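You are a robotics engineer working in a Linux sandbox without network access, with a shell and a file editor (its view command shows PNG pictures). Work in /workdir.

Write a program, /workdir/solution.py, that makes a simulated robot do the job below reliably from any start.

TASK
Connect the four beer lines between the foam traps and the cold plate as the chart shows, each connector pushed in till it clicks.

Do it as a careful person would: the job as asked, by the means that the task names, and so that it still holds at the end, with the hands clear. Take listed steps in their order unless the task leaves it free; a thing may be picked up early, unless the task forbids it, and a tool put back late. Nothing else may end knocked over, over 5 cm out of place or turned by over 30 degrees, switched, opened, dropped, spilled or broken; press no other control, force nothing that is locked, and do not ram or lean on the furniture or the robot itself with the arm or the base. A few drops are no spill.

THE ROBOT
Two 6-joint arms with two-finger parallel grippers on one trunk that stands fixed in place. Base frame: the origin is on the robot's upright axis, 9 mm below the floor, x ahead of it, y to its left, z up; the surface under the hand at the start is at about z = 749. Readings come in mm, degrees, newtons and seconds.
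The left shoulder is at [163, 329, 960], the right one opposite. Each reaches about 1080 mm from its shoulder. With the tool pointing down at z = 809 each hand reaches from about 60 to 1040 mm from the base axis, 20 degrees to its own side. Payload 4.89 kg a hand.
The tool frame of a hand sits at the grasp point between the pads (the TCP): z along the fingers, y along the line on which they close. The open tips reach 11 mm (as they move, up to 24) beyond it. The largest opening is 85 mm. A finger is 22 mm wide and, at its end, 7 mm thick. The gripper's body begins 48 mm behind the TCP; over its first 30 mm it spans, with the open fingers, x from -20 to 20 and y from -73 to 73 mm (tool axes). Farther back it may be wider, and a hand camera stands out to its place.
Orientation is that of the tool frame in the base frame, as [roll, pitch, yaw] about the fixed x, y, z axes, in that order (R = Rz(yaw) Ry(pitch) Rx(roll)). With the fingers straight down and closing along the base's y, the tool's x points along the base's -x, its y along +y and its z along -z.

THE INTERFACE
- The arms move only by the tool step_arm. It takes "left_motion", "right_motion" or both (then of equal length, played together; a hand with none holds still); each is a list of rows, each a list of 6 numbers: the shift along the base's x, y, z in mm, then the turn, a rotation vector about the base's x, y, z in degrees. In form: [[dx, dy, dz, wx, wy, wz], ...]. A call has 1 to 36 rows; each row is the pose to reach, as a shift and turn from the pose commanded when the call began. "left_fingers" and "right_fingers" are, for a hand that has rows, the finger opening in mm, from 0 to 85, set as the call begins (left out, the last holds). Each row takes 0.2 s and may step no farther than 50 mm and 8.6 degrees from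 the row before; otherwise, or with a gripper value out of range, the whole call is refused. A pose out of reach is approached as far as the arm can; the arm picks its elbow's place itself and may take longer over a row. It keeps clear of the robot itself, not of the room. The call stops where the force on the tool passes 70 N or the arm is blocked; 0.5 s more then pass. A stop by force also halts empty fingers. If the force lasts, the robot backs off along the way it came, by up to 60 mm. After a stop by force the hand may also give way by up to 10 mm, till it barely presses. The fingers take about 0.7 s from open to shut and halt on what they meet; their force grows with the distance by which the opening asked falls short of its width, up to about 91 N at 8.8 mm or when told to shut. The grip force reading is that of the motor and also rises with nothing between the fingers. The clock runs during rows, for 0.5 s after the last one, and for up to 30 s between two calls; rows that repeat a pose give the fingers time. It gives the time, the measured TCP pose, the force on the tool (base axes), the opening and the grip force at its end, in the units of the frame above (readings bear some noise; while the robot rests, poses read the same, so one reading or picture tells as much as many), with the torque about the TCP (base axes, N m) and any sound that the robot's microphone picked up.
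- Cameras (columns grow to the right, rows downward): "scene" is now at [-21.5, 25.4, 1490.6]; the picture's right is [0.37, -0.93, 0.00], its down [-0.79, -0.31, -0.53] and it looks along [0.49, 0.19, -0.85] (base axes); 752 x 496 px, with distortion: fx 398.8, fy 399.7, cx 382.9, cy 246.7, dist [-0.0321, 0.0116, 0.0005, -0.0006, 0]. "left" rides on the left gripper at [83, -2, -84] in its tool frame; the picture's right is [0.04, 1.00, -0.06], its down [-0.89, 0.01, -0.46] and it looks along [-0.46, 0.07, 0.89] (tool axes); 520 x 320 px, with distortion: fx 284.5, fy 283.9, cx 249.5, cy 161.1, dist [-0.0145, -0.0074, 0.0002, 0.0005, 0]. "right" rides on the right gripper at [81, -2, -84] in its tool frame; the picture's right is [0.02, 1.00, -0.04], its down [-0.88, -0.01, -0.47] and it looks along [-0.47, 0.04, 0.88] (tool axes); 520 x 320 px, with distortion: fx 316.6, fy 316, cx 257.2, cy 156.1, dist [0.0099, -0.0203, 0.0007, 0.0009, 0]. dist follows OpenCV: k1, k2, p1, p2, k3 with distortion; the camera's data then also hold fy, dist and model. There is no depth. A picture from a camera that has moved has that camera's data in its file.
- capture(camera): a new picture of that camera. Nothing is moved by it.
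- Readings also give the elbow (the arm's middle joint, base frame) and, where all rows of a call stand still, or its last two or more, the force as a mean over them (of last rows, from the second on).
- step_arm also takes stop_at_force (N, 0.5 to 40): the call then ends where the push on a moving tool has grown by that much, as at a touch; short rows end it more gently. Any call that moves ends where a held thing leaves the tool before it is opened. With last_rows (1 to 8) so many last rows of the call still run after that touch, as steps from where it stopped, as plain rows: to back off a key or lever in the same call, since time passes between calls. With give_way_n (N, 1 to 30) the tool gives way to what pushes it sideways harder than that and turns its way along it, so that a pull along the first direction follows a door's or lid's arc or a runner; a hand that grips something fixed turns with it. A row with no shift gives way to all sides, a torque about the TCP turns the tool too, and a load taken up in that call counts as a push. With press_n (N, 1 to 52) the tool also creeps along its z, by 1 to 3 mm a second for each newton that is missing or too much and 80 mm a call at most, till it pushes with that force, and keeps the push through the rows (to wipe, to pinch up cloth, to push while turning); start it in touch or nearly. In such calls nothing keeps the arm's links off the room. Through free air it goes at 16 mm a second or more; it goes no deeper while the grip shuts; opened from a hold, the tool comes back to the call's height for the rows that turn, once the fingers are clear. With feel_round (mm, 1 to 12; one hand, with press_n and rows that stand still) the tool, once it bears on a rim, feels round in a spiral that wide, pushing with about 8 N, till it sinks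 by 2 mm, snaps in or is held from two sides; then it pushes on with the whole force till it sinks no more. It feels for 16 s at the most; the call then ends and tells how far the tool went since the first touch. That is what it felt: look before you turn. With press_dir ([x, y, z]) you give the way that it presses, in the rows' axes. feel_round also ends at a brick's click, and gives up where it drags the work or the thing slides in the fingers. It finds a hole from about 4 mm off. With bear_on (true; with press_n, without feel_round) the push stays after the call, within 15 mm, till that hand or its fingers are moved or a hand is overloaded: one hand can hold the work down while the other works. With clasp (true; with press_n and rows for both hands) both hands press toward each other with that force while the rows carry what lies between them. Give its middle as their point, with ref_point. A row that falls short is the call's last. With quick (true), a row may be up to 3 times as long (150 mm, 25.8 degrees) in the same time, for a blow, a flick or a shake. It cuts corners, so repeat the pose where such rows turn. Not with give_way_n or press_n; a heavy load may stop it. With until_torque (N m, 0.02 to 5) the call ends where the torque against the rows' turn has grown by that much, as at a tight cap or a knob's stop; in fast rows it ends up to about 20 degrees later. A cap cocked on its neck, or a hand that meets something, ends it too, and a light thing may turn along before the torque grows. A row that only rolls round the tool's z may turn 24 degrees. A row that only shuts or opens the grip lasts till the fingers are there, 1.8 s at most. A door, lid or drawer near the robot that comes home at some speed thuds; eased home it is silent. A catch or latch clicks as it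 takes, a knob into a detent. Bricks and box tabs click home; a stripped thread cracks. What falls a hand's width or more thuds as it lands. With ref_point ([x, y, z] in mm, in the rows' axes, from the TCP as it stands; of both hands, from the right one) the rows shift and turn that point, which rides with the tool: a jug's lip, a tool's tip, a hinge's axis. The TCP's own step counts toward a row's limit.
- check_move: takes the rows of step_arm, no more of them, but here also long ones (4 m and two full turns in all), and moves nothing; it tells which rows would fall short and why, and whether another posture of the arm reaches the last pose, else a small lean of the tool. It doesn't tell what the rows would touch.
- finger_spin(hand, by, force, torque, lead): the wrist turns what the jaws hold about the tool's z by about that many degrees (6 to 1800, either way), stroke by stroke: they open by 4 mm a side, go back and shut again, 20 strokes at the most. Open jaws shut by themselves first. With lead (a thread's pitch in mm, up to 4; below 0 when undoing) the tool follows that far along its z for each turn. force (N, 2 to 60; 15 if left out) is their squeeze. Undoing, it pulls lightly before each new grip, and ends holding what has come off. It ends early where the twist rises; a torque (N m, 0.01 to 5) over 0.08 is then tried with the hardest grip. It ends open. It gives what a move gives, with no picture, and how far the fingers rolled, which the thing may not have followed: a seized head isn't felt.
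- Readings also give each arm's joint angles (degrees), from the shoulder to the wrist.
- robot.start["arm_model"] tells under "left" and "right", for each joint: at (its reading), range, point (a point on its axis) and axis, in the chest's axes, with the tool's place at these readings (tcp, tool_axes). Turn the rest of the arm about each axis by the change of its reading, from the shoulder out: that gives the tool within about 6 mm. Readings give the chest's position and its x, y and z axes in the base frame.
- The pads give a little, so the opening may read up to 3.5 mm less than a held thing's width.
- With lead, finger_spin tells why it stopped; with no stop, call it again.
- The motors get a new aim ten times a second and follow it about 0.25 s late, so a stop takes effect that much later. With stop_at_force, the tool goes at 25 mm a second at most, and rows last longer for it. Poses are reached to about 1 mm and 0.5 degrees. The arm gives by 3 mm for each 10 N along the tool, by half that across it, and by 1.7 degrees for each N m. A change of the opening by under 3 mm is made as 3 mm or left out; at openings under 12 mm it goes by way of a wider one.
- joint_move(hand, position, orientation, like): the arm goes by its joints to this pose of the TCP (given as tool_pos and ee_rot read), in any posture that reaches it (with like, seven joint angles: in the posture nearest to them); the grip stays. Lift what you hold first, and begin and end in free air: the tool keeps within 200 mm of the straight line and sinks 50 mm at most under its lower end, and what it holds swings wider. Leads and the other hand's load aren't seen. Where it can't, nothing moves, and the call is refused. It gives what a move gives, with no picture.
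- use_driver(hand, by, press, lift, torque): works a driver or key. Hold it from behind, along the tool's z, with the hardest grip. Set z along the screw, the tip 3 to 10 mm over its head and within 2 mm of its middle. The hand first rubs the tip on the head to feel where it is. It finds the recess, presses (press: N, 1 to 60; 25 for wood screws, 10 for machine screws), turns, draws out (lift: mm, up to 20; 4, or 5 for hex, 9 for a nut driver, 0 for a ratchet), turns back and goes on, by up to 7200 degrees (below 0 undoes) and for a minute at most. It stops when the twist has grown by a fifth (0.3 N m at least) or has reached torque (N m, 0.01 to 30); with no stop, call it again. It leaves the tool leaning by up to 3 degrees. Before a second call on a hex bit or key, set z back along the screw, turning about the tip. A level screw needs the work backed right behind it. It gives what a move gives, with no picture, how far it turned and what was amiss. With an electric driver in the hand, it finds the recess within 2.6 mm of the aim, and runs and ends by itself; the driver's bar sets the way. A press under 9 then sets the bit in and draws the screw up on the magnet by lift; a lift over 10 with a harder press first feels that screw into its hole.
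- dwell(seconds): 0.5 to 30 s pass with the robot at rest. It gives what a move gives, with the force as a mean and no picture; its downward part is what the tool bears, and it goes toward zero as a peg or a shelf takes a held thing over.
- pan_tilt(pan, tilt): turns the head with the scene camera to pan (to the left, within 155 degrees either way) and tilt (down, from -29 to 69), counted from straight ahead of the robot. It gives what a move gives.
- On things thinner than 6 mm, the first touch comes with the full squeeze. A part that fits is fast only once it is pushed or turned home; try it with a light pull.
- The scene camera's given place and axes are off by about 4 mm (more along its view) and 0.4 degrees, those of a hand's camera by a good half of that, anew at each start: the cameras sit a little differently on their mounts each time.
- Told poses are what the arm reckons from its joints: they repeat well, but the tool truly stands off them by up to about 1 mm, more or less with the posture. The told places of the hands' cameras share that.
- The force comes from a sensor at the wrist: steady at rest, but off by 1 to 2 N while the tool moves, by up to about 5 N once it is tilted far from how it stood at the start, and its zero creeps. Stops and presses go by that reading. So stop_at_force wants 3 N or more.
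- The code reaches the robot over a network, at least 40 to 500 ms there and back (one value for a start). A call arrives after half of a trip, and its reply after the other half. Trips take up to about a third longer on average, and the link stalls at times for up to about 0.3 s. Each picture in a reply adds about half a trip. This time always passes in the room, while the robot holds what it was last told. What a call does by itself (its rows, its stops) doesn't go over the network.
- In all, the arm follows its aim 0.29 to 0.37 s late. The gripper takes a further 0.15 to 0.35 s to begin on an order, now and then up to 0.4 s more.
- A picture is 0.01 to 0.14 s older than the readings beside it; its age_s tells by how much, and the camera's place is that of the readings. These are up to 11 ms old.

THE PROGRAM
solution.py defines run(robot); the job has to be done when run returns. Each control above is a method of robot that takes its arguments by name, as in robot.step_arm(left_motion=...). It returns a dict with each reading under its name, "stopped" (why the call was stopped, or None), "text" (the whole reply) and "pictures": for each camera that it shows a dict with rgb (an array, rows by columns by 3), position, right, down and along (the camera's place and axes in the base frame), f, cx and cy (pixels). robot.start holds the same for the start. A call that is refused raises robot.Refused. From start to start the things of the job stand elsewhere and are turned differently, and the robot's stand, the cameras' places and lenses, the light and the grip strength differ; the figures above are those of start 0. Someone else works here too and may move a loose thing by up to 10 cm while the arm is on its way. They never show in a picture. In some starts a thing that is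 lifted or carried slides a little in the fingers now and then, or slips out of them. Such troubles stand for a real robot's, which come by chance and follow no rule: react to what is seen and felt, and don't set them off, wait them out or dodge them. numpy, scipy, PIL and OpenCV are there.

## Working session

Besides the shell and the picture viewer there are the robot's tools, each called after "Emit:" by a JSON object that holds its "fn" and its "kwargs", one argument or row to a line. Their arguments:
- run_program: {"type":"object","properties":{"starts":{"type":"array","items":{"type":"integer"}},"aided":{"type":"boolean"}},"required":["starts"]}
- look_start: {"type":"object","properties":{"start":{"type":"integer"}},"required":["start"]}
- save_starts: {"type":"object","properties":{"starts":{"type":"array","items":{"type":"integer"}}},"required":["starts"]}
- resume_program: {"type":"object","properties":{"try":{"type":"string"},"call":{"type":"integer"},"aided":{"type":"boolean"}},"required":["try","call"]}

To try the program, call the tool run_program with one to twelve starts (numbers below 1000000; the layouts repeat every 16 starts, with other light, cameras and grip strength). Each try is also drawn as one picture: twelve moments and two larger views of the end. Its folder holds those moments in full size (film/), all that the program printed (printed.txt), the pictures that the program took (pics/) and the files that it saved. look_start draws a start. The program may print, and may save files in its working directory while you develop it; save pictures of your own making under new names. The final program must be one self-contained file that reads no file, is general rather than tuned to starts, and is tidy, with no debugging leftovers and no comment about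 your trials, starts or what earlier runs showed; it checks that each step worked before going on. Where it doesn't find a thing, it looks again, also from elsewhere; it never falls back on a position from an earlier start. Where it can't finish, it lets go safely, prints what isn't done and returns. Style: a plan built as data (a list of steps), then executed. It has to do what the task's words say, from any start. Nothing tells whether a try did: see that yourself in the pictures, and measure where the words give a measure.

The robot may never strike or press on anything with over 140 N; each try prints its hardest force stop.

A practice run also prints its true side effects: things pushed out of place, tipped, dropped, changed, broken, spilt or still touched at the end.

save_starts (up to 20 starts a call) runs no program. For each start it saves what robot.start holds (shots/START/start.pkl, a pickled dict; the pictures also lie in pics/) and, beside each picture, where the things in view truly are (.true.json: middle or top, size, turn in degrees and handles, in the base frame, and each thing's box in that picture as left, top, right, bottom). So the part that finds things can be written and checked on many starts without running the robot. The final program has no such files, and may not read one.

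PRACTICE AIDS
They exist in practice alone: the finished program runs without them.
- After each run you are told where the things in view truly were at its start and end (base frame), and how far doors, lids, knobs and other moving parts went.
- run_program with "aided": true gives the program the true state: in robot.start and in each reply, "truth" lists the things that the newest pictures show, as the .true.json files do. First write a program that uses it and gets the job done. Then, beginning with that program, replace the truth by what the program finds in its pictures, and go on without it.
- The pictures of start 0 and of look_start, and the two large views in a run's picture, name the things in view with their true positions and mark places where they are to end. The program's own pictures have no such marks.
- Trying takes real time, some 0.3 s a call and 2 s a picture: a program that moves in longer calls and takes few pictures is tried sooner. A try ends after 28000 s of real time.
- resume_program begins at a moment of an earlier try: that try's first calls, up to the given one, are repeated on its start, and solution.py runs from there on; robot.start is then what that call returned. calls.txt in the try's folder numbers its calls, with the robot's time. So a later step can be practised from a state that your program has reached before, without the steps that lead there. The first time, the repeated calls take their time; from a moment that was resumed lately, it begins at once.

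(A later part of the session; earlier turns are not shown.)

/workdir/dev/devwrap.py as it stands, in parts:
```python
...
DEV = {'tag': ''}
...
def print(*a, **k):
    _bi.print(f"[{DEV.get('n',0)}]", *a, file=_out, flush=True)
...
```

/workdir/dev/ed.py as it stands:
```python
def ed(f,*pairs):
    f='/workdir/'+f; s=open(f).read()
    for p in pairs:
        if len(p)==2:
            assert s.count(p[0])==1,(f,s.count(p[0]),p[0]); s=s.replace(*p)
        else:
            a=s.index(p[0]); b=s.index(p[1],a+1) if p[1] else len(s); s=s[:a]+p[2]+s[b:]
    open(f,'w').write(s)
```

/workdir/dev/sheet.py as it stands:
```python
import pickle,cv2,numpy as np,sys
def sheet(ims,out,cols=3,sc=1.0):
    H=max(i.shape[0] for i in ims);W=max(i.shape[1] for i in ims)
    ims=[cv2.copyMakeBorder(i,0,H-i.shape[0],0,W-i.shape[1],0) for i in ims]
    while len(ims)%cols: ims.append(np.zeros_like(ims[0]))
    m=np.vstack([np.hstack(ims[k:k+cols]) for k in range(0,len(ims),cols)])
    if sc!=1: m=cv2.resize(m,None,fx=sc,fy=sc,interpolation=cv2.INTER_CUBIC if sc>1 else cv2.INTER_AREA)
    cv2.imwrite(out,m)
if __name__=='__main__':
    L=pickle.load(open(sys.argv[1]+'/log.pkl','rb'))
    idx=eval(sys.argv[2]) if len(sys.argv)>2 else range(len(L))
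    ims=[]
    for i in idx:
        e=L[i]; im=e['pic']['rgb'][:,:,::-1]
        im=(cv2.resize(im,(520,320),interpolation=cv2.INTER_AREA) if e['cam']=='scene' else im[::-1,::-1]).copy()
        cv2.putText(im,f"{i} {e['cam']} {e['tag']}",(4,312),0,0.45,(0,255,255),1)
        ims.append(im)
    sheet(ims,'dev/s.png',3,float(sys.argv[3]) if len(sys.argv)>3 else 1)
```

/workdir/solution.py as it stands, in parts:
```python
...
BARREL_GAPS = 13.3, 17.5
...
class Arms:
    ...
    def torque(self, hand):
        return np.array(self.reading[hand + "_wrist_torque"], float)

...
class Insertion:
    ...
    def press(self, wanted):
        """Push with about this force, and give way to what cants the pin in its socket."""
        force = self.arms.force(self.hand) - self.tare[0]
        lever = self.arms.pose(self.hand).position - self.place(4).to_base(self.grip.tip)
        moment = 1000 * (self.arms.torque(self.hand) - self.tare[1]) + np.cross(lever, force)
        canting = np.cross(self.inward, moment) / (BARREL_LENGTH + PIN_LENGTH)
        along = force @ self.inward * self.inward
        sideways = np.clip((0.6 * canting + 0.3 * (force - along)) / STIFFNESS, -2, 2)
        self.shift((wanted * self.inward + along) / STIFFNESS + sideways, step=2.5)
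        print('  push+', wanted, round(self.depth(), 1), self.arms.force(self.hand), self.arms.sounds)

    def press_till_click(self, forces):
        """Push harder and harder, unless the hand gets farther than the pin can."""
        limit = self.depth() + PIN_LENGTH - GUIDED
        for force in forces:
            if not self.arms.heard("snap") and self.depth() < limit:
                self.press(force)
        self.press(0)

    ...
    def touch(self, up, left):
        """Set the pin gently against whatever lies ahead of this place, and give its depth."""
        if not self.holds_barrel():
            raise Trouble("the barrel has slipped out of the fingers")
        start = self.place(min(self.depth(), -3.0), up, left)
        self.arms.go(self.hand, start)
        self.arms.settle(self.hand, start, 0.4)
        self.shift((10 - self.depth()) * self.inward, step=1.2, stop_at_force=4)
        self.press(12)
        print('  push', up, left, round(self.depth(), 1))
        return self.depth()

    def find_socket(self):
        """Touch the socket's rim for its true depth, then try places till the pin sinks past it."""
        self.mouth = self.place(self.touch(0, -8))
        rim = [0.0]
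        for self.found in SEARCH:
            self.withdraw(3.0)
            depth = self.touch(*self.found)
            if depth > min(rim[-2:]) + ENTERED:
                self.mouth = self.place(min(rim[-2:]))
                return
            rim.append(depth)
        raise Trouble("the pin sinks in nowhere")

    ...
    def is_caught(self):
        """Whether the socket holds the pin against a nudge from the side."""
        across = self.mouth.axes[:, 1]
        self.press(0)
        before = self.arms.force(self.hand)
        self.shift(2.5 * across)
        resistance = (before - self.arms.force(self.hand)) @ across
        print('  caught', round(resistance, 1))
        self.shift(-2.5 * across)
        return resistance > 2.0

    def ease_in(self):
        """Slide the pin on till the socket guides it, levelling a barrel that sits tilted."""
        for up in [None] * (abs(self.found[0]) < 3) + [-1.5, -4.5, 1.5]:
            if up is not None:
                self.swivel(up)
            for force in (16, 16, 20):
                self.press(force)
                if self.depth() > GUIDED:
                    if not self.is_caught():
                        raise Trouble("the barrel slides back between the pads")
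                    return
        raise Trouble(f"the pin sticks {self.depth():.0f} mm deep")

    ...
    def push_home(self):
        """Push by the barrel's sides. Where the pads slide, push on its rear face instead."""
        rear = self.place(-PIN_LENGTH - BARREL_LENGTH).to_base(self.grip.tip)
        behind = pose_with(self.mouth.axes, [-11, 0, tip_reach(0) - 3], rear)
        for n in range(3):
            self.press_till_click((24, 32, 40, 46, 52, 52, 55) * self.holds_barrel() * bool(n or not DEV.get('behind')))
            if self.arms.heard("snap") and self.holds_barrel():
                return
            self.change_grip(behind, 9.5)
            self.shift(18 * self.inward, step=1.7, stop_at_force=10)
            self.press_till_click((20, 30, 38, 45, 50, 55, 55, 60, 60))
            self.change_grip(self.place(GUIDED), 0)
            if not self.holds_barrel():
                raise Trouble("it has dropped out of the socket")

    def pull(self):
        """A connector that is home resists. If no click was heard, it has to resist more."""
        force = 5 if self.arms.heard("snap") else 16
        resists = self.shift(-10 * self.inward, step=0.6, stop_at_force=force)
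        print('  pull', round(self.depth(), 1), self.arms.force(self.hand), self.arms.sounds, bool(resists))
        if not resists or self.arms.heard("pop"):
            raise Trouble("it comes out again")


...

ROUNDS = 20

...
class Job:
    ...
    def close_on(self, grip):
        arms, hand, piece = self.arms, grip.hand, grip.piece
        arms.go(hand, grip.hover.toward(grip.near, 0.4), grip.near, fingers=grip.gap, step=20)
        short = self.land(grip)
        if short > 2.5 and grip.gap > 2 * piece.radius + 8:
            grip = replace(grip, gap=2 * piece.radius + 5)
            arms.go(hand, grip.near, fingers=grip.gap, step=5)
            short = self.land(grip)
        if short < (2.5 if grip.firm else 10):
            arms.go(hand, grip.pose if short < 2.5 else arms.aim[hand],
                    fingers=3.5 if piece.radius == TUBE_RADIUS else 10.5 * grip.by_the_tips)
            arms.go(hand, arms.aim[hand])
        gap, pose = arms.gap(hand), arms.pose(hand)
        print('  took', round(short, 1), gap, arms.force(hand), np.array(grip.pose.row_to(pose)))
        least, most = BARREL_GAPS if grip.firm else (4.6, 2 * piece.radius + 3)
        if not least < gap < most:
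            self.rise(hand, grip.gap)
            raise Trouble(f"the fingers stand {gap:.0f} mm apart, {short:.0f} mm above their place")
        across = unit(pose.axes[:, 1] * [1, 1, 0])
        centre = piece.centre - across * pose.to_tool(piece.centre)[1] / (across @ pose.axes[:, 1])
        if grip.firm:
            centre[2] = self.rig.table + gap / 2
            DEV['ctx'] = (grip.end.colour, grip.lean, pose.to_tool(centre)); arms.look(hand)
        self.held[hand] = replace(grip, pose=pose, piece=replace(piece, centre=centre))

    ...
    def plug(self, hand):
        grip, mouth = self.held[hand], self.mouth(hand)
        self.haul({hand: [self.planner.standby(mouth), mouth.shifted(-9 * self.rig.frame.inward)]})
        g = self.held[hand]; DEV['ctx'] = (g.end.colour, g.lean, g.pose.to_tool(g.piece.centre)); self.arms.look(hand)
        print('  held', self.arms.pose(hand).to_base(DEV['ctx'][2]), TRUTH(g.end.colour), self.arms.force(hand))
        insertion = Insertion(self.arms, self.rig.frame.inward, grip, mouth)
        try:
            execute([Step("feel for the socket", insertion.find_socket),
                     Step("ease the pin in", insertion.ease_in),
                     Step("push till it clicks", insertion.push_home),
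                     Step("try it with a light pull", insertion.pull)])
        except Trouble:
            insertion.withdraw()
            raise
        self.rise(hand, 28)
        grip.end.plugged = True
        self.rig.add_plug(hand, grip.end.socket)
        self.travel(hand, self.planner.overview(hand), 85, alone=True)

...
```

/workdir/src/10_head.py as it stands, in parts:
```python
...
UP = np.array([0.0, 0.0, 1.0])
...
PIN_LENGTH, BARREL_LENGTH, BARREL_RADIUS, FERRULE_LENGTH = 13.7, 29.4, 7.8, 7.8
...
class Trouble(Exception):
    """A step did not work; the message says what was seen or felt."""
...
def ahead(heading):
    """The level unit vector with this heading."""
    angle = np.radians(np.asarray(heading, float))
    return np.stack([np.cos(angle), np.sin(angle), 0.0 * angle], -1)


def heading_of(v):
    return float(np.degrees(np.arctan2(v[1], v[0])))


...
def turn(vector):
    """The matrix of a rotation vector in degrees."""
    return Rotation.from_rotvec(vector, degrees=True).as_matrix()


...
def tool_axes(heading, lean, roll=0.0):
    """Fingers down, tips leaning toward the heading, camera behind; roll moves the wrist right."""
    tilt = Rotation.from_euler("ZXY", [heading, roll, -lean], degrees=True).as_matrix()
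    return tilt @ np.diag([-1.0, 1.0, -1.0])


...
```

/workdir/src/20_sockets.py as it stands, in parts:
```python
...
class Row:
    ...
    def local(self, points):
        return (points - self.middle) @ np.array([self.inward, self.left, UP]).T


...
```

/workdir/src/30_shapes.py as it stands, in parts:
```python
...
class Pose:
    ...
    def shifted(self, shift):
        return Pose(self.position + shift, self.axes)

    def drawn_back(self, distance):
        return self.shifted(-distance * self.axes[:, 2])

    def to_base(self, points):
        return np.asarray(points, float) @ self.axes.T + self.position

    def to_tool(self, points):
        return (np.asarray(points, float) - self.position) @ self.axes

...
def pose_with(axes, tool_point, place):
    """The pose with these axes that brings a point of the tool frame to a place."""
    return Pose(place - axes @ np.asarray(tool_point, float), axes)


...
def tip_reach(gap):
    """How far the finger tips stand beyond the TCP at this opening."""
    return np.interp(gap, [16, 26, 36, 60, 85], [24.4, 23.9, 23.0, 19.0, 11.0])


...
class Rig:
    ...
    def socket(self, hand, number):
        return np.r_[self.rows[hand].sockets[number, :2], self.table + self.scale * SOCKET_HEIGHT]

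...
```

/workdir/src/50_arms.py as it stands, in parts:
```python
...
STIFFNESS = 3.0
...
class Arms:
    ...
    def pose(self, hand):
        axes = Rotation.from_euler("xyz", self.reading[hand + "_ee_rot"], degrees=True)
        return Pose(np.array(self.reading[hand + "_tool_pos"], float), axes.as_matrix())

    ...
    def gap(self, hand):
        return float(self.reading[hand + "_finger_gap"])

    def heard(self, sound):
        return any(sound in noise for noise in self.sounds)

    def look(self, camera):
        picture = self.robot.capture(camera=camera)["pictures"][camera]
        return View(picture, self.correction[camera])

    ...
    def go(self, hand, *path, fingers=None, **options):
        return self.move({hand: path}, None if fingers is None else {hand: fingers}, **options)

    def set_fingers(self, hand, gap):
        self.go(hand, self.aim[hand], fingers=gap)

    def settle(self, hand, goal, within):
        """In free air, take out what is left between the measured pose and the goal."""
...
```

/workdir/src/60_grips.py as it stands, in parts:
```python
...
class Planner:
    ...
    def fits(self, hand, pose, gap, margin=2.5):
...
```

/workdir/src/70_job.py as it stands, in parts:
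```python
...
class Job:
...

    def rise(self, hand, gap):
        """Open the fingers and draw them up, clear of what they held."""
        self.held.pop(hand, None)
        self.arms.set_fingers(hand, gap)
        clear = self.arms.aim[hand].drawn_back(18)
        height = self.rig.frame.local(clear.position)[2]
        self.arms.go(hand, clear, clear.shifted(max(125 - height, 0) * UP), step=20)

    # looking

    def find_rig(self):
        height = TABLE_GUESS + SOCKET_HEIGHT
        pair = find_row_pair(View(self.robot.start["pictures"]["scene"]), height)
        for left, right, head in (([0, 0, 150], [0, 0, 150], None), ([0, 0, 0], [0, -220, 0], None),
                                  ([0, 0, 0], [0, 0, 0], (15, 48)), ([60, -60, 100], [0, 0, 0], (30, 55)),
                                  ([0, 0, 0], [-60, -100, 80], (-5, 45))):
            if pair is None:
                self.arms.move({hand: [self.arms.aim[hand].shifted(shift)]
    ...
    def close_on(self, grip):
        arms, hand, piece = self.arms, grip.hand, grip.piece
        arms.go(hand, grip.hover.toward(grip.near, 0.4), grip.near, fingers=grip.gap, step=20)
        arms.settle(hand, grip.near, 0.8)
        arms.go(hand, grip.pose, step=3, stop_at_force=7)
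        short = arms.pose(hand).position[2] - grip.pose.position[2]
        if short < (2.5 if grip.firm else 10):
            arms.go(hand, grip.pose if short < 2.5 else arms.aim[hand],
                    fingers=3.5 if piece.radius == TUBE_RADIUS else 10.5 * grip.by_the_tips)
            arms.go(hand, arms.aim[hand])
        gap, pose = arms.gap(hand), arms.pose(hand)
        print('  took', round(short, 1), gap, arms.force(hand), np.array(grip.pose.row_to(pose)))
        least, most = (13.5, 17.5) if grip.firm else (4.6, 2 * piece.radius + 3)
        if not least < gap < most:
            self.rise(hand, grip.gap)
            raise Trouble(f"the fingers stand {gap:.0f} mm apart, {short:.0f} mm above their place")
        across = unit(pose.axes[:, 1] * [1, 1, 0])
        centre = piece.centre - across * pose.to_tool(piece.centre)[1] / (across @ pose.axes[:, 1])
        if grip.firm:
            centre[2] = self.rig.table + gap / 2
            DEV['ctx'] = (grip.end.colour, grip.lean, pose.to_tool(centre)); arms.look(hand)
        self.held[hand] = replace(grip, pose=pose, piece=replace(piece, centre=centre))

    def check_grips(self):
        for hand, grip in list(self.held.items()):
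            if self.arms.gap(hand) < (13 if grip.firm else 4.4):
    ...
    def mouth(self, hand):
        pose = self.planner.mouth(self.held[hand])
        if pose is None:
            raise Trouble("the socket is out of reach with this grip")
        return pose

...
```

```bash
cd /workdir && python3 dev/ins.py -b runs/018* runs/016* runs/014* | grep -E "==|GAP|FAIL|LOOSE| st|:[^>]*> <" | cut -c1-330
```

```text
== runs/018_start19
251 t95 <2.2> <0:0.4> <-2:4.5> 10N@6.2 14N@7.7 c3.5 25N@9.1 33N@9.9 34N@11.1 38N@13.7S ok
362 t94 <3.7> <0:0.1> <-2:3.5> 11N@4.3 8N@7.1 c4.8 18N@8.3 26N@9.3 30N@12.0 39N@14.0S ok
== runs/018_start20
131 t? <4.2> <0:1.1> <-2:-0.3> <2:-0.1> <-4:-0.0> <-6:-0.2> <4:-0.0> <-8:-0.1> <-1,1.5:-0.1> <-1,-1.5:5.6> 10N@8.2 c8.3 12N@11.5 27N@13.3S ok
430 t? <4.8> <0:1.6> <-2:0.2> <2:3.4> 6N@6.9 c6.6 11N@10.9 28N@13.0S ok
== runs/018_start22
== runs/018_start24
315 t84 <5.6> <0:2.5> 10N@4.4 13N@4.5 15N@5.9 8N@5.8 st2.0 st1.9 st1.7 15N@6.0 14N@6.1 12N@7.8 c5.9 18N@8.0 24N@10.2 38N@10.8 45N@10.8 51N@10.9 51N@10.9 54N@11.0 -4N@13.4S ok
403 t76 <6.9> <0:1.3> <-2:0.3> <2:2.0> <-4:-0.1> <-6:-0.1> <4:4.0> 6N@4.1 st4.5 st4.2 13N@3.8 14N@4.0 16N@4.6 6N@4.6 st7.1 st7.0 13N@4.2 12N@4.3 20N@4.6 5N@4.5 18N@4.6 17N@4.6 20N@4.8 FAIL the pin sticks 5 mm deep
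489 t82 <4.2> <0:1.0> <-2:0.4> <2:3.7> 11N@4.5 14N@4.5 19N@5.0 6N@4.8 st3.1 st3.0 14N@4.4 14N@4.5 13N@6.8 c6.3 21N@6.9 32N@7.2 28N@10.2 35N@13.3S ok
582 t80 <2.7> <0:1.1> <-2:0.3> <2:4.2> 18N@4.1 13N@4.1 17N@4.2 6N@4.1 st3.7 st1.7 13N@5.4 15N@5.6 18N@6.6 c7.9 19N@8.2 27N@10.1 29N@13.4S ok
== runs/018_start25
302 t98 <2.9> <0:0.7> <-2:3.6> 15N@4.8 15N@4.8 18N@4.9 -0N@4.8 st1.0 st0.9 st0.8 st0.8 16N@5.1 16N@5.1 19N@5.2 1N@5.0 st2.4 st2.3 st2.2 st2.1 17N@4.8 12N@4.9 20N@5.1 1N@5.0 st3.7 st3.7 st3.4 st1.7 17N@5.2 14N@5.1 22N@5.2 FAIL the pin sticks 5 mm deep
514 t82 <3.4> <0:2.4> 17N@2.5 7N@5.1 18N@5.9 4N@5.7 st3.0 st2.9 st2.7 13N@6.2 13N@6.2 22N@6.3 2N@6.2 st5.5 st5.4 15N@6.3 14N@6.5 15N@7.1 c3.9 21N@8.1 31N@9.0 39N@9.2 45N@9.4 53N@9.8 48N@9.9 55N@10.0 GAP10.0 20N@-14.7 29N@-14.4 35N@-14.0 37N@-11.9S GAP15.2 ok
== runs/018_start26
272 t90 <9.3> <0:4.4> 6N@7.5 c5.8 17N@9.9 30N@10.4 38N@10.5 47N@10.8 52N@11.0 50N@11.0 54N@11.1 GAP9.2 18N@-23.0 16N@-19.3S GAP15.6 ok
369 t96 <4.3> <0:0.3> <-2:3.8> 12N@5.3 12N@6.3 17N@6.7 c7.9 19N@7.7 26N@9.7 27N@14.2 GAP8.8 18N@-18.8 28N@-18.1 37N@-17.8 45N@-17.6 37N@-13.3S GAP16.0 ok
== runs/018_start28
== runs/018_start29
304 t86 <1.6> <0:4.4> 11N@5.4 11N@8.0 c5.9 25N@8.6 33N@8.6 40N@8.7 50N@8.9 51N@9.1 50N@9.1 55N@9.5 GAP10.4 20N@-16.2 28N@-15.8 30N@-13.6 40N@-10.5S GAP16.0 ok
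353 t64 <6.5> <0:1.6> <-2:0.6> <2:3.9> 14N@3.4 14N@3.5 18N@3.5 7N@3.4 st4.6 st0.8 st0.8 -0N@11.7 c-0.4 FAIL the barrel slides back between the pads
477 t93 <3.5> <0:0.2> <-2:3.3> 14N@4.2 15N@4.2 11N@6.6 c6.4 20N@8.5 28N@9.3 39N@9.8 37N@12.0 47N@14.8S ok
528 t74 <3.1> <0:0.8> <-2:0.5> <2:3.0> 15N@3.0 15N@3.3 22N@3.5 8N@3.3 st5.4 15N@2.8 18N@2.8 21N@2.9 7N@2.7 st8.7 15N@2.6 16N@2.6 22N@2.7 7N@2.6 st2.5 16N@2.3 15N@2.3 21N@2.4 FAIL the pin sticks 2 mm deep
603 t75 <12.6> <0:0.1> <-2:-0.1> <2:-0.1> <-4:-0.1> <-6:1.2> <4:-0.0> <-8:3.2> 5N@3.2 st7.6 st3.1 8N@7.2 c3.4 GAP10.1 -0N@1.8 GAP0.0 FAIL it has dropped out of the socket
== runs/018_start31
433 t90 <2.2> <0:1.8> <-2:0.5> <2:4.3> 9N@6.5 13N@7.4 c5.3 18N@9.1 20N@12.4S ok
== runs/018_start58
151 t90 <1.8> <0:1.9> <-2:0.2> <2:-0.0> <-4:0.2> <-6:0.2> <4:0.0> <-8:0.1> <-1,1.5:1.7> <-1,-1.5:1.8> <1,1.5:2.0> <1,-1.5:3.5> <-3,1.5:0.0> <-3,-1.5:0.2> <-5,1.5:-0.0> <-5,-1.5:0.1> <3,1.5:0.1> <3,-1.5:-0.0> <-7,1.5:0.2> <-7,-1.5:0.2> <-9,1.5:0.2> <-9,-1.5:0.2> FAIL the pin sinks in nowhere
589 t97 <3.8> <0:0.3> <-2:0.7> <2:0.2> <-4:4.1> 5N@4.2 st3.5 st3.1 st1.7 6N@7.7 c7.3 17N@10.1 22N@14.2S ok
641 t96 <1.7> <0:0.5> <-2:4.2> 10N@6.9 c6.6 18N@8.0 27N@8.7 34N@9.6 38N@12.4 32N@18.9S ok
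== runs/016_start15
82 t90 <5.8> <0:3.7> 6N@6.5 12N@7.7 GAP9.2 17N@-16.9 26N@-16.6 36N@-16.3 27N@-11.1S GAP14.8 ok
116 t94 <4.0> <0:0.2> <-2:0.2> <2:0.3> <-4:3.4> st2.7 st2.3 st2.2 8N@7.2 GAP8.8 17N@-17.1 25N@-16.4 36N@-16.2 44N@-15.9 34N@-10.3S GAP15.2 ok
197 t90 <2.2> <0:0.2> <-2:4.3> st2.0 st1.7 st0.9 10N@7.1 GAP9.2 17N@-16.3 27N@-16.0 36N@-15.6 43N@-15.5 30N@-9.3S GAP15.2 ok
248 t92 <2.5> <0:3.9> 6N@7.0 GAP9.2 15N@-15.6 31N@-14.9 37N@-14.9 42N@-14.6 36N@-8.6S GAP15.2 ok
308 t90 <3.1> <0:3.6> 7N@6.7 GAP8.8 15N@-15.8 27N@-15.5 35N@-15.4 45N@-15.2 37N@-10.2S GAP15.2 ok
341 t90 <2.9> <0:4.0> 9N@6.8 GAP8.8 13N@-15.8 27N@-15.0 37N@-14.7 29N@-9.8S GAP15.2 ok
399 t90 <3.2> <0:4.0> 7N@6.7 GAP9.2 14N@-16.2 27N@-15.5 37N@-15.3 46N@-15.0 34N@-9.8S GAP14.8 ok
438 t90 <4.3> <0:3.3> 7N@6.5 GAP8.8 14N@-17.7 25N@-17.2 37N@-16.8 34N@-11.6S GAP15.2 ok
== runs/016_start26
103 t87 <1.8> <0:3.2> 6N@7.4 GAP9.2 15N@-16.9 17N@-13.0S GAP15.6 ok
136 t90 <-0.6> <0:3.2> 6N@6.6 GAP9.2 13N@-13.6 17N@-8.7S GAP15.6 ok
213 t90 <1.9> <0:6.1> 12N@8.4 GAP9.5 19N@-17.2 29N@-16.9 34N@-16.3 29N@-11.1S GAP16.0 ok
251 t90 <1.7> <0:4.6> 7N@7.1 GAP9.2 14N@-15.3 28N@-14.9 26N@-10.2S GAP16.0 ok
347 t97 <4.2> <0:0.3> <-2:0.5> <2:0.3> <-4:4.0> st3.2 st3.0 st2.6 11N@5.0 9N@8.2 GAP9.2 18N@-19.8 29N@-19.5 35N@-19.4 26N@-13.5S GAP16.0 ok
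402 t91 <2.3> <0:3.6> 6N@7.2 GAP9.2 15N@-16.8 29N@-16.5 35N@-16.2 42N@-15.9 38N@-11.2S GAP15.6 ok
== runs/016_start8
159 t90 <2.5> <0:3.1> 9N@5.3 10N@7.3 GAP8.8 17N@-17.4 29N@-16.5 34N@-16.4 44N@-16.1 48N@-16.0 55N@-15.8 43N@-10.8S GAP15.6 ok
201 t90 <2.5> <0:3.2> 12N@4.4 14N@4.4 10N@6.9 GAP9.2 15N@-18.2 26N@-17.7 36N@-17.2 46N@-17.0 47N@-16.9 54N@-16.8 54N@-16.5 57N@-16.3 59N@-16.1 -3N@-13.7S GAP15.6 ok
360 t94 <4.7> <0:0.0> <-2:3.4> st2.1 st1.8 st1.6 9N@6.1 12N@7.5 GAP9.2 17N@-18.4 28N@-18.1 38N@-17.9 43N@-17.5 34N@-12.1S GAP15.6 ok
406 t90 <3.3> <0:3.9> 6N@6.3 13N@7.6 GAP8.8 15N@-17.4 26N@-16.7 37N@-16.4 41N@-15.8 38N@-11.1S GAP15.6 ok
469 t94 <3.2> <0:-0.0> <-2:3.6> st1.9 st1.6 st1.5 10N@6.1 12N@7.7 GAP10.4 20N@-18.0 25N@-17.8 37N@-17.6 45N@-17.4 46N@-17.0 53N@-16.9 56N@-16.8 42N@-11.2S GAP15.6 ok
520 t102 <3.1> <0:-0.0> <-2:0.1> <2:0.1> <-4:0.5> <-6:1.2> <4:0.1> <-8:3.6> st5.6 st5.2 st4.5 16N@3.7 15N@4.1 16N@4.7 16N@4.7 12N@7.0 GAP8.8 17N@-18.1 28N@-17.8 37N@-17.5 43N@-17.3 46N@-16.2 52N@-14.9 54N@-14.8 4N@-10.2S GAP15.6 ok
644 t73 <4.8> <0:0.7> <-2:0.0> <2:1.4> <-4:-0.3> <-6:-0.1> <4:3.7> st2.4 st2.2 st2.1 15N@3.6 14N@4.1 14N@4.2 18N@4.2 18N@4.2 20N@4.3 21N@4.3 20N@4.3 FAIL the pin sticks 4 mm deep
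== runs/016_start9
118 t90 <3.1> <0:5.8> 11N@7.9 GAP10.0 21N@-16.9 31N@-16.5 37N@-16.5 32N@-11.3S GAP15.2 ok
154 t93 <0.9> <0:3.5> 4N@7.0 GAP10.0 15N@-15.2 27N@-15.0 36N@-14.7 26N@-8.9S GAP15.2 ok
239 t92 <4.7> <0:0.7> <-2:1.2> <2:1.0> <-4:1.9> st3.3 st2.9 15N@1.5 13N@1.6 12N@2.3 13N@2.8 16N@3.4 19N@4.2 15N@5.0 7N@8.3 GAP10.0 0N@3.2 9N@9.9 GAP0.0 FAIL it has dropped out of the socket
353 t97 <2.2> <0:0.9> <-2:5.0> st2.1 st2.0 7N@8.1 GAP10.0 18N@-15.3 28N@-14.9 38N@-14.4 43N@-14.2 35N@-10.0S GAP15.2 ok
399 t90 <2.1> <0:3.8> 6N@7.0 GAP10.0 14N@-15.4 28N@-15.0 33N@-14.6 41N@-14.3 48N@-14.2 3N@-9.8S GAP15.2 ok
482 t90 <2.6> <0:6.0> 10N@8.3 GAP10.0 19N@-14.7 30N@-14.4 36N@-14.3 47N@-13.9 47N@-13.5 52N@-13.3 41N@-9.3S GAP15.2 ok
524 t90 <1.3> <0:4.2> 6N@7.4 GAP10.0 17N@-15.7 14N@-10.7S GAP15.2 ok
584 t90 <3.1> <0:6.7> 10N@8.4 GAP10.0 19N@-15.3 16N@-11.5S GAP15.2 ok
617 t90 <2.3> <0:4.8> 6N@7.4 GAP10.0 11N@-13.0 22N@-10.3S GAP15.2 ok
== runs/014_start12
99 t90 <6.8,12.7:[> 29N@[-29.4 31N@[-31.5 44N@[-44.5S LOOSE
117 t94 <3.8,12.6:[> 28N@[-28.4 38N@[-37.9 36N@[-36.2S LOOSE
169 t90 <5.3,10.9:[> 30N@[-30.3 33N@[-33.4 42N@[-41.9S LOOSE
186 t89 <3.6,12.5:[-0.3> 20N@[-20.1S LOOSE
298 t90 <5.5,12.1:[-0.8> 24N@[-23.7 34N@[-33.6S LOOSE
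315 t92 <7.1,12.9:[> 27N@[-27.4 28N@[-27.8S LOOSE
373 t90 <4.1,11.4:[-1.2> 26N@[-25.6 32N@[-31.6S LOOSE
390 t90 <6.4,11.6:[-0.4> 28N@[-28.3 38N@[-37.9 38N@[-37.8S LOOSE
== runs/014_start14
107 t90 <7.0,16.1:[-1.7> LOOSE
122 t90 <9.3,16.9:[-1.3> LOOSE
160 t90 <3.9,16.0:[-1.9> LOOSE
172 t90 <7.5,15.7:[-2.3> LOOSE
249 t90 <6.3,15.0:[-1.3> LOOSE
264 t89 <6.3,15.9:[-0.9> LOOSE
298 t90 <6.2,17.3:[> LOOSE
310 t90 <4.8,16.9:[-1.9> LOOSE
== runs/014_start15
81 t90 <9.7,15.6:[> 20N@[-20.1 30N@[-30.4S LOOSE
98 t93 <3.6,4.7:[-2.> 25N@[-24.7 27N@[-26.6 25N@[-25.3 40N@[-39.7 53N@[-53.2 9N@[-9.2 18N@[-17.7 36N@[-35.7 47N@[-46.9 54N@[-54. 54N@[-54. 27N@[-26.9 FAIL the white line's connector for socket 3 has slipped; the fingers are 0 mm apart
144 t89 <4.0,4.2:[-0.4> <4.3,4.2:[-1.1> <8.6,14.8:[> 21N@[-20.7S LOOSE
194 t90 <6.1,13.9:[> 23N@[-23.4S LOOSE
207 t93 <2.9,5.2:[-1.9> 25N@[-25.2 26N@[-26. 24N@[-24.3 46N@[-45.6 55N@[-54.7 7N@[-6.8 15N@[-15.2 40N@[-39.7 46N@[-45.9 52N@[-51.5 54N@[-53.7 28N@[-27.9 FAIL the blue line's connector for socket 4 has slipped; the fingers are 0 mm apart
253 t90 <6.4,14.3:[> 23N@[-23.5S LOOSE
292 t90 <5.0,13.2:[> 18N@[-17.8S LOOSE
308 t90 <6.6,13.9:[> 20N@[-20.S LOOSE
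348 t93 <3.1,3.8:[0.4> <3.7,3.8:[-0.3> <6.7,11.0:[> 27N@[-27. 27N@[-27.1 36N@[-35.9 52N@[-51.9 54N@[-54.4 3N@[-2.9 25N@[-25. 30N@[-29.8 48N@[-47.8 54N@[-54.4 53N@[-52.7 24N@[-24.4 22N@[-22.2 21N@[-21.4 24N@[-24.4 20N@[-20.5 23N@[-23.1 <13.5,19.5:[-1.> 26N@[-25.9 40N@[-39.5 46N@[-46.5 54N@[-53.9 54N@[-54.4 2N@[-2.2 14N@[-14.1 39N
480 t91 <7.0,15.1:[> 22N@[-22.1S LOOSE
494 t97 <5.3,5.6:[-0.2> <5.4,5.6:[-1.2> <6.1,6.6:[> <6.3,6.4:[-0.4> <7.3,7.6:[-1.3> <7.4,7.6:[-1.1> <9.9,14.1:[-0.5> 26N@[-25.6 25N@[-25. 44N@[-44.4 53N@[-52.6 53N@[-52.8 7N@[-7.1 24N@[-24.2 33N@[-32.9 46N@[-46.2 52N@[-51.8 55N@[-55. 25N@[-25.4 24N@[-23.6 23N@[-23.2 22N@[-21.9 27N@[-26.6 38N@[-37.6 46N@[-45.6 54N@[-54.3 56N@[-55
634 t85 <7.3,13.4:[-0.5> 26N@[-25.7 23N@[-23.4S LOOSE
== runs/014_start16
118 t90 <6.8,15.3:[> LOOSE
133 t90 <5.3,14.9:[> LOOSE
173 t90 <5.4,15.7:[-1.> LOOSE
185 t90 <5.2,10.7:[-1.3> 26N@[-25.6 29N@[-28.5S LOOSE
222 t90 <5.6,11.1:[> 18N@[-18.4S LOOSE
237 t90 <4.9,17.5:[-0.2> LOOSE
294 t88 <4.6,15.5:[> LOOSE
309 t91 <7.0,16.3:[-1.> LOOSE
== runs/014_start26
84 t95 <4.6,4.8:[-1.> <4.4,4.6:[-0.7> <5.4,5.6:[-0.9> <5.0,5.0:[-0.3> <5.1,5.3:[-1.6> <5.4,5.7:[> <7.0,7.1:[-0.6> <6.2,6.4:[-2.6> <6.5,6.6:[-3.> <6.8,6.9:[-0.7> <7.0,7.1:[-0.3> <7.0,7.0:[-0.6> <8.4,8.6:[-1.> FAIL it does not click
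208 t90 <6.6,16.4:[-0.7> LOOSE
223 t90 <3.8,16.0:[> LOOSE
283 t86 <5.1,10.3:[-0.3> 20N@[-19.2 31N@[-30.9S LOOSE
300 t90 <2.4,10.7:[> 20N@[-19.9S LOOSE
357 t90 <4.2,15.2:[> LOOSE
372 t90 <6.2,16.1:[-0.6> LOOSE
411 t90 <5.9,15.9:[-0.5> LOOSE
423 t90 <3.2,15.0:[-0.5> LOOSE
== runs/014_start6
100 t? <6.4,15.7:[-1.2> LOOSE
114 t? <9.2,15.1:[> LOOSE
148 t? <4.9,16.6:[-1.2> LOOSE
161 t? <7.9,16.6:[-0.9> LOOSE
199 t? <4.2,16.0:[-0.8> LOOSE
212 t? <7.0,14.8:[-0.1> LOOSE
292 t89 <4.4,16.7:[-0.1> LOOSE
307 t? <6.4,17.2:[-0.9> LOOSE
== runs/014_start8
122 t94 <3.4,11.3:[-1.3> 29N@[-28.7 32N@[-31.8 42N@[-42.1S LOOSE
137 t90 <5.3,10.6:[-1.1> 28N@[-27.8 30N@[-29.5 43N@[-42.8S LOOSE
297 t93 <2.8,2.8:[-1.6> <2.6,2.5:[-1.2> <6.4,11.7:[-0.6> 29N@[-29.2 32N@[-31.6 36N@[-35.8S LOOSE
325 t100 <2.4,2.3:[-1.8> <2.3,2.3:[-1.4> <2.4,2.4:[-1.1> <2.1,2.2:[-1.4> <2.0,2.0:[-1.2> <2.2,2.1:[-1.5> <2.7,2.8:[-1.2> <2.2,2.2:[-1.6> <2.3,2.3:[-1.3> <2.5,2.4:[-1.2> <2.6,2.6:[-1.2> <2.2,2.2:[-1.> <4.9,7.2:[-2.1> 27N@[-26.6 38N@[-38.1 46N@[-46.4 53N@[-53.3 55N@[-55.3 24N@[-23.8 30N@[-29.5 39N@[-38.7 48N@[-47.8 54N@[-54.3 54N@
475 t90 <2.8,9.4:[-2.1> 26N@[-26. 23N@[-23.1S LOOSE
512 t90 <5.6,11.6:[-0.6> 29N@[-29.5 31N@[-30.9 41N@[-40.8S LOOSE
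530 t92 <2.2,10.1:[-0.3> 24N@[-24.4 29N@[-28.5S LOOSE
588 t80 <4.1,4.1:[-1.9> <7.4,8.2:[-0.3> 29N@[-29.3 39N@[-38.8 48N@[-48. 53N@[-53. 53N@[-53. 23N@[-23.2 27N@[-26.7 33N@[-32.7 45N@[-44.8 47N@[-47.3S LOOSE
616 t90 <7.1,12.1:[> 29N@[-28.5 30N@[-29.8 41N@[-41.2S LOOSE
== runs/014_start9
160 t93 <4.7,15.0:[> LOOSE
175 t90 <3.7,14.9:[-2.8> LOOSE
212 t92 <3.6,15.5:[-1.3> LOOSE
227 t90 <5.4,14.7:[> LOOSE
269 t97 <2.4,3.9:[-1.> 23N@[-23. 25N@[-24.5 22N@[-21.5 54N@[-53.1 57N@[-56.2 0N@[-0.3 10N@[-9.9 44N@[-43.3 47N@[-45.8 56N@[-54.9 52N@[-50.9 20N@[-20.4 FAIL the white line's connector for CIDER has slipped; the fingers are 0 mm apart
370 t90 <8.3,16.6:[> LOOSE
385 t92 <8.4,15.5:[> LOOSE
```

```bash
cd /workdir && cp -r src src_018 && cat > src/65_insertion.py <<'EOF'
# ----------------------------------------------------------------------------------- insertion

# Where the hand tries the socket (up, left); a connector may sit tilted between the pads.
SEARCH = ([(up, 0) for up in (0, -2, 2, -4, 4, -6)]
          + list(itertools.product((-1, 1, -3), (1.5, -1.5))) + [(6, 0), (-8, 0)]
          + list(itertools.product((3, -5, 5, -7), (1.5, -1.5))))
# How deep the pin is on the socket's chamfer, past it, and where the socket holds it up.
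ON_CHAMFER, ENTERED, GUIDED = 0.9, 2.4, 6.5


class Insertion:
    """Puts a held connector into its socket by feel. At the mouth pose the pin just gets there."""

    def __init__(self, planner, grip, mouth):
        self.planner, self.arms, self.inward = planner, planner.arms, planner.frame.inward
        self.grip, self.hand, self.mouth = grip, grip.hand, mouth
        self.tip, self.sags = grip.tip, True
        self.tare = self.arms.force(self.hand), self.arms.torque(self.hand)
        self.arms.sounds.clear()

    def place(self, depth, up=0.0, left=0.0):
        across = self.mouth.axes[:, 1]
        return self.mouth.shifted(depth * self.inward + up * np.cross(self.inward, across)
                                  + left * across)

    def on_axis(self, depth):
        return self.place(depth).to_base(self.grip.tip)

    def depth(self):
        return (self.arms.pose(self.hand).to_base(self.tip) - self.on_axis(0)) @ self.inward

    def holds_barrel(self):
        return BARREL_GAPS[0] < self.arms.gap(self.hand) < BARREL_GAPS[1]

    def shift(self, shift, **options):
        return self.arms.go(self.hand, self.arms.aim[self.hand].shifted(shift), **options)

    def press(self, wanted):
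        """Push with about this force, and give way to what cants the pin in its socket."""
        force = self.arms.force(self.hand) - self.tare[0]
        lever = self.arms.pose(self.hand).position - self.on_axis(4)
        moment = 1000 * (self.arms.torque(self.hand) - self.tare[1]) + np.cross(lever, force)
        canting = np.cross(self.inward, moment) / (BARREL_LENGTH + PIN_LENGTH)
        along = force @ self.inward * self.inward
        sideways = np.clip((0.6 * canting + 0.3 * (force - along)) / STIFFNESS, -2, 2)
        self.shift((wanted * self.inward + along) / STIFFNESS + sideways, step=2.5)
        print('  push+', wanted, round(self.depth(), 1), self.arms.force(self.hand), self.arms.sounds)

    def press_to(self, depth, forces):
        """Push with these forces in turn till the pin is this deep. Gives whether it got there."""
        for force in forces:
            if self.depth() < depth:
                self.press(force)
        return self.depth() >= depth

    def press_till_click(self, forces):
        """Push harder and harder, unless the hand gets farther than the pin can."""
        limit = self.depth() + PIN_LENGTH - GUIDED
        for force in forces:
            if not self.arms.heard("snap") and self.depth() < limit:
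                self.press(force)
        self.press(0)

    def withdraw(self, clear=8.0):
        back = max(self.depth() + clear, 0.0) * self.inward
        self.arms.go(self.hand, self.arms.pose(self.hand).shifted(-back), step=5)

    def touch(self, up, left):
        """Set the pin gently against whatever lies ahead of this place, and give its depth."""
        if not self.holds_barrel():
            raise Trouble("the barrel has slipped out of the fingers")
        start = self.place(min(self.depth(), -3.0), up, left)
        self.arms.go(self.hand, start)
        self.arms.settle(self.hand, start, 0.4)
        self.shift((10 - self.depth()) * self.inward, step=1.2, stop_at_force=4)
        self.press(12)
        print('  push', up, left, round(self.depth(), 1))
        return self.depth()

    def find_socket(self):
        """Touch the socket's rim for its true depth, then try places till the pin sinks past it."""
        self.mouth = self.place(self.touch(0, -8))
        for up, left in SEARCH:
            self.withdraw(3.0)
            if self.touch(up, left) > ON_CHAMFER and self.press_to(ENTERED, (12, 12)):
                self.tip = self.arms.pose(self.hand).to_tool(self.on_axis(self.depth()))
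                self.sags = up >= 0
                return
        raise Trouble("the pin sinks in nowhere")

    def pitch(self, angle):
        """Lean the hand about the pin's tip, if there is room; a positive angle lowers the rear."""
        axes = turn(-angle * self.mouth.axes[:, 1]) @ self.mouth.axes
        if not self.planner.fits(self.hand, pose_with(axes, self.tip, self.on_axis(8)), 16, 0.0):
            return False
        tip = self.arms.pose(self.hand).to_base(self.tip) + 2.5 * self.inward
        self.arms.go(self.hand, pose_with(axes, self.tip, tip), step=1.2)
        print('  steer', angle, round(self.depth(), 1), self.arms.force(self.hand))
        return True

    def is_caught(self):
        """Whether the socket holds the pin against a nudge from the side."""
        across = self.mouth.axes[:, 1]
        self.press(0)
        before = self.arms.force(self.hand)
        self.shift(2.5 * across)
        resistance = (before - self.arms.force(self.hand)) @ across
        print('  caught', round(resistance, 1))
        self.shift(-2.5 * across)
        return resistance > 2.0

    def ease_in(self):
        """Slide the pin on till the socket guides it, levelling a barrel that sits tilted."""
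        for angle in np.array([0, 6, 12, 18, 24, -6, -12]) * (1 if self.sags else -1):
            if (angle == 0 or self.pitch(angle)) and self.press_to(GUIDED, (16, 16, 20)):
                break
        else:
            raise Trouble(f"the pin sticks {self.depth():.0f} mm deep")
        if not self.is_caught():
            raise Trouble("the barrel slides back between the pads")
        home = pose_with(self.arms.aim[self.hand].axes, self.tip, self.on_axis(PIN_LENGTH + 2))
        if angle and not self.planner.fits(self.hand, home, 16, 0.0):
            self.change_grip(self.place(self.depth()), 0)

    def change_grip(self, pose, gap):
        self.arms.set_fingers(self.hand, 24)
        self.arms.go(self.hand, pose, step=5)
        self.arms.settle(self.hand, pose, 0.8)
        self.arms.set_fingers(self.hand, gap)
        print('  gap', self.arms.gap(self.hand), self.arms.force(self.hand), round(self.depth(), 1)); DEV['ctx'] = None; self.arms.look(self.hand)

    def push_home(self):
        """Push by the barrel's sides. Where the pads slide, push on its rear face instead."""
        behind = pose_with(self.mouth.axes, [-11, 0, tip_reach(0) - 3],
                           self.on_axis(-PIN_LENGTH - BARREL_LENGTH))
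        for _ in range(3):
            self.press_till_click((24, 32, 40, 46, 52, 52, 55) * self.holds_barrel())
            if self.arms.heard("snap") and self.holds_barrel():
                return
            self.change_grip(behind, 9.5)
            self.shift(18 * self.inward, step=1.7, stop_at_force=10)
            self.press_till_click((20, 30, 38, 45, 50, 55, 55, 60, 60))
            self.change_grip(self.place(GUIDED), 0)
            if not self.holds_barrel():
                raise Trouble("it has dropped out of the socket")

    def pull(self):
        """A connector that is home resists. If no click was heard, it has to resist more."""
        force = 5 if self.arms.heard("snap") else 16
        resists = self.shift(-10 * self.inward, step=0.6, stop_at_force=force)
        print('  pull', round(self.depth(), 1), self.arms.force(self.hand), self.arms.sounds, bool(resists))
        if not resists or self.arms.heard("pop"):
            raise Trouble("it comes out again")


EOF
python3 - <<'EOF'
import sys; sys.path.insert(0,'dev')
import numpy as np
exec(open('src/10_head.py').read())
a=tool_axes(20,11); b=turn(-6*a[:,1])@a
print(np.abs(b-tool_axes(20,17)).max())
EOF
cat dev/t_reg.py dev/lib.py
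```

```text
1.1102230246251565e-16
# detection regression over all logged surveys and close looks with truth
from lib import *
miss=false=ok=0; err=[]
for d in sorted(glob.glob(sys.argv[1] if len(sys.argv)>1 else 'runs/01*')):
    try: L,I,rig=load_run(d)
    except Exception: continue
    tc={}
    S=[e for e in L if 'survey' in e['stack']]
    for a,b in zip(S[::2],S[1::2]):
        top=TopView(rig.frame,*WORK_AREA,2.0)
        for f in (a,b): tc[f['cam']]=top.add(View(f['pic'],f['corr']),hiding(f['read'],rig),tc.get(f['cam']))
        if not a['truth']: continue
        T={(t['name'],tuple(t['centre'])) for f in (a,b) for t in f['truth'] or [] if 'connector' in t['name']}
        for c in COLOURS:
            P=top.connectors(c)
            for n,p in T:
                p=np.array(p)
                if n.startswith(c) and p[2]<rig.table+25:
                    q=min(P,key=lambda q:np.linalg.norm(q.centre-p),default=None)
                    if q is None or np.linalg.norm((q.centre-p)[:2])>6: miss+=1; print('miss',d,a['n'],c,rig.frame.local(p),q and np.linalg.norm(q.centre-p).round())
                    else: ok+=1; err.append([(q.centre-p)@ahead(q.heading),(q.centre-p)@ahead(q.heading+90),q.score])
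print(ok,miss,np.mean(err,0).round(2),np.std(err,0).round(2),np.min(err,0))
import glob,sys,pickle,json,os
sys.path.insert(0,'/workdir/dev')
exec(compile(''.join(open(f).read() for f in sorted(glob.glob('/workdir/src/*.py'))),'src','exec'))
from sheet import sheet
np.set_printoptions(precision=1,suppress=True,linewidth=170,legacy='1.25')
def shots(): return sorted(int(p.split('/')[-2]) for p in glob.glob('/workdir/shots/*/start.pkl'))
def shot(i): return pickle.load(open(f'/workdir/shots/{i}/start.pkl','rb'))
def truth(i):
    seen={}
    for f in glob.glob(f'/workdir/shots/{i}/pics/*.true.json'):
        for t in json.load(open(f))['things']:
            if 'centre' in t: seen[(t['name'],tuple(t['centre']))]=t
    return list(seen.values())
def rect(v,P):
    m=v.project(P).astype('f4'); return cv2.remap(np.clip(v.rgb,0,255).astype('u1')[:,:,::-1],m[...,0],m[...,1],cv2.INTER_CUBIC)
_rows=pickle.load(open('/workdir/dev/rows.pkl','rb'))
def rig_of(i):
    (a,_),(b,_)=_rows[i]; return Row((a+b)/2,heading_of(a-b)-90)
def pose_of(read,hand):
    return Pose(np.array(read[hand+'_tool_pos'],float),Rotation.from_euler('xyz',read[hand+'_ee_rot'],degrees=True).as_matrix())
def hiding(read,rig):
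    return rig.outlines()+[pose_of(read,h).to_base(finger_points(read[h+'_finger_gap'],s)) for h in HANDS for s in(-1,1)]
BGR=dict(red=(0,0,255),yellow=(0,255,255),blue=(255,80,0),white=(255,255,255))
def draw_top(top,pieces=(),T=(),sc=1.5):
    im=(top.seen*60)[...,None]*np.array([.6,1,.6])+ (top.clutter.clip(0,1)*top.seen)[...,None]*np.array([60,-30,60])
    for c in COLOURS: im=im*(1-top.paint[c][...,None])+top.paint[c][...,None]*np.array(BGR[c])
    im=cv2.resize(im.clip(0,255).astype('u1')[::-1,::-1],None,fx=sc,fy=sc)
    def px(p):
        i=(top.frame.local(p)[:2]-top.low)/top.cell; return (int(im.shape[1]-(i[1]+.5)*sc),int(im.shape[0]-(i[0]+.5)*sc))
    for p in pieces:
        cv2.line(im,px(p.centre),px(p.point(35)),(0,255,0),1); cv2.circle(im,px(p.centre),2,(0,160,0),-1); cv2.putText(im,f'{p.score:.2f}',px(p.point(0,14)),0,.35,BGR[p.colour])
    for p in T: cv2.circle(im,px(p.centre),1,(0,0,0) if p.score>.4 else (0,255,0),-1)
    return im
def load_run(d):
    L=pickle.load(open(d+'/log.pkl','rb')); I=pickle.load(open(d+'/info.pkl','rb'))
    return L,I,Rig(*[Row(*I['rows'][h]) for h in HANDS])
```

```bash
cd /workdir && PYTHONPATH=dev:$PYTHONPATH python3 - <<'EOF'
from ed import ed
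ed('src/70_job.py',
("    def rise(self, hand, gap):", "    # looking", '''    def rise(self, hand, gap):
        """Open the fingers and draw them up. If a line hangs on, give it slack and open wider."""
        self.held.pop(hand, None)
        clear = self.arms.aim[hand].drawn_back(18)
        up = max(125 - self.rig.frame.local(clear.position)[2], 0) * UP
        for opening in (gap, 42, 60, 85):
            if opening == gap or self.planner.fits(hand, self.arms.aim[hand], opening):
                self.arms.set_fingers(hand, opening)
            if not self.arms.go(hand, clear, clear.shifted(up), step=20, stop_at_force=8):
                return
            print('  hooked', self.arms.force(hand))
            slack = clear.shifted(20 * ahead(heading_of(self.arms.force(hand))))
            if self.planner.fits(hand, slack, opening):
                clear = slack
            self.arms.go(hand, clear, step=20)

'''),
("""        least, most = BARREL_GAPS if grip.firm else (4.6, 2 * piece.radius + 3)
""","""        least, most = BARREL_GAPS if grip.firm else (max(piece.radius - 0.3, 4.6), 2 * piece.radius + 3)
"""),
("""        self.held[hand] = replace(grip, pose=pose, piece=replace(piece, centre=centre))
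""","""        self.held[hand] = replace(grip, pose=pose, piece=replace(piece, centre=centre))
        if grip.firm:
            arms.go(hand, pose.shifted(2 * UP))
"""),
("Insertion(self.arms, self.rig.frame.inward, grip, mouth)","Insertion(self.planner, grip, mouth)"),
("ROUNDS = 20","ROUNDS = 30"),
)
EOF
(time python3 dev/t_reg.py 'runs/01[4-8]*') 2>&1 | tail -70 | cut -c1-120
```

```text
miss runs/014_start14 69 red [ -12.3 -212.2    8.2] 7.0
miss runs/014_start15 601 yellow [ -78.5 -147.4    9.1] 9.0
miss runs/014_start9 58 blue [ -9.8 208.4   7.5] 7.0
miss runs/014_start9 73 blue [-10.8 208.2   7.5] 6.0
miss runs/014_start9 88 blue [-10.8 208.2   7.5] 6.0
miss runs/015_start26 564 yellow [-448.4  -34.3 -730.9] None
miss runs/015_start26 564 yellow [-236.7  378.3 -732.9] None
miss runs/015_start26 570 yellow [-448.4  -34.3 -730.9] None
miss runs/015_start26 570 yellow [-236.7  378.3 -732.9] None
miss runs/015_start26 576 yellow [-448.4  -34.3 -730.9] None
miss runs/015_start26 576 yellow [-236.7  378.3 -732.9] None
miss runs/015_start26 582 yellow [-448.4  -34.3 -730.9] None
miss runs/015_start26 582 yellow [-236.7  378.3 -732.9] None
miss runs/015_start26 588 yellow [-448.4  -34.3 -730.9] None
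miss runs/015_start26 588 yellow [-236.7  378.3 -732.9] None
miss runs/015_start26 594 yellow [-448.4  -34.3 -730.9] None
miss runs/015_start26 594 yellow [-236.7  378.3 -732.9] None
miss runs/015_start9 61 blue [ -9.6 209.1   7.1] 8.0
miss runs/015_start9 76 blue [ -9.6 209.1   7.1] 8.0
miss runs/015_start9 212 yellow [-199.5  254.4    7.1] 488.0
miss runs/015_start9 230 blue [-189.5  376.2    7.1] 11.0
miss runs/015_start9 251 blue [-195.4  375.3    7.1] 10.0
miss runs/015_start9 270 blue [-127.5 -110.     8.1] 479.0
miss runs/015_start9 270 blue [-196.3  374.2    7.1] 10.0
miss runs/015_start9 291 blue [-196.3  374.2    7.1] 10.0
miss runs/015_start9 306 blue [-196.3  374.2    7.1] 10.0
miss runs/015_start9 325 blue [-196.3  374.2    7.1] 10.0
miss runs/015_start9 343 blue [-196.3  374.2    7.1] 10.0
miss runs/015_start9 364 blue [-196.   372.2    7.1] 8.0
miss runs/015_start9 378 blue [-196.   372.2    7.1] 8.0
miss runs/015_start9 392 blue [-196.   372.2    7.1] 8.0
miss runs/016_start26 509 blue [-257.9 -276.7   10.3] 7.0
miss runs/016_start26 527 blue [-62.2 145.8  12.3] 10.0
miss runs/016_start8 280 yellow [ -20.2 -192.3    7.7] 7.0
miss runs/016_start9 55 blue [ -9.5 208.7   7.1] 8.0
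miss runs/016_start9 70 blue [ -9.5 208.7   7.1] 8.0
miss runs/018_start25 58 blue [ -9.3 207.    7.6] 7.0
miss runs/018_start25 78 blue [ -9.3 207.    7.6] 7.0
miss runs/018_start29 59 yellow [-249.5  228.1    8.8] 487.0
miss runs/018_start29 80 yellow [-249.5  228.1    8.8] 487.0
miss runs/018_start29 161 yellow [-249.5  228.1    8.8] 487.0
miss runs/018_start29 181 red [-149.2 -142.2    9.8] 11.0
miss runs/018_start29 181 yellow [-249.5  228.1    8.8] 487.0
miss runs/018_start29 216 white [-64.8  80.2   8.8] 483.0
miss runs/018_start29 216 white [-163.5 -401.7    8.8] 9.0
miss runs/018_start29 237 yellow [-248.6  228.6    8.8] 488.0
miss runs/018_start29 237 white [-64.8  80.2   8.8] 483.0
miss runs/018_start29 237 white [-163.5 -401.7    8.8] 9.0
miss runs/018_start29 258 yellow [-248.6  228.6    8.8] 487.0
miss runs/018_start29 258 white [-64.8  80.2   8.8] 482.0
miss runs/018_start29 258 white [-163.5 -401.7    8.8] 9.0
miss runs/018_start29 281 yellow [-248.6  228.6    8.8] 488.0
miss runs/018_start29 394 yellow [-248.6  228.6    8.8] 488.0
miss runs/018_start29 408 yellow [-248.6  228.6    8.8] 487.0
miss runs/018_start29 422 yellow [-248.6  228.6    8.8] 487.0
miss runs/018_start29 514 yellow [-246.2  232.4    8.8] 490.0
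miss runs/018_start29 588 yellow [-246.2  232.4    8.8] 490.0
miss runs/018_start58 62 yellow [-244.2  242.2    9.8] 467.0
miss runs/018_start58 82 yellow [-244.2  242.2    9.8] 467.0
miss runs/018_start58 100 yellow [-244.2  242.2    9.8] 467.0
miss runs/018_start58 287 yellow [-244.2  242.2    9.8] 466.0
miss runs/018_start58 383 yellow [-244.2  242.2    9.8] 466.0
miss runs/018_start58 401 white [-83.4 103.5   7.8] 416.0
miss runs/018_start58 557 yellow [-244.2  242.2    9.8] 466.0
1241 64 [-2.1 -0.1  1.4] [1.  0.9 0.1] [-6.  -3.6  1. ]

real	2m50.167s
user	2m49.249s
sys	0m0.971s
```

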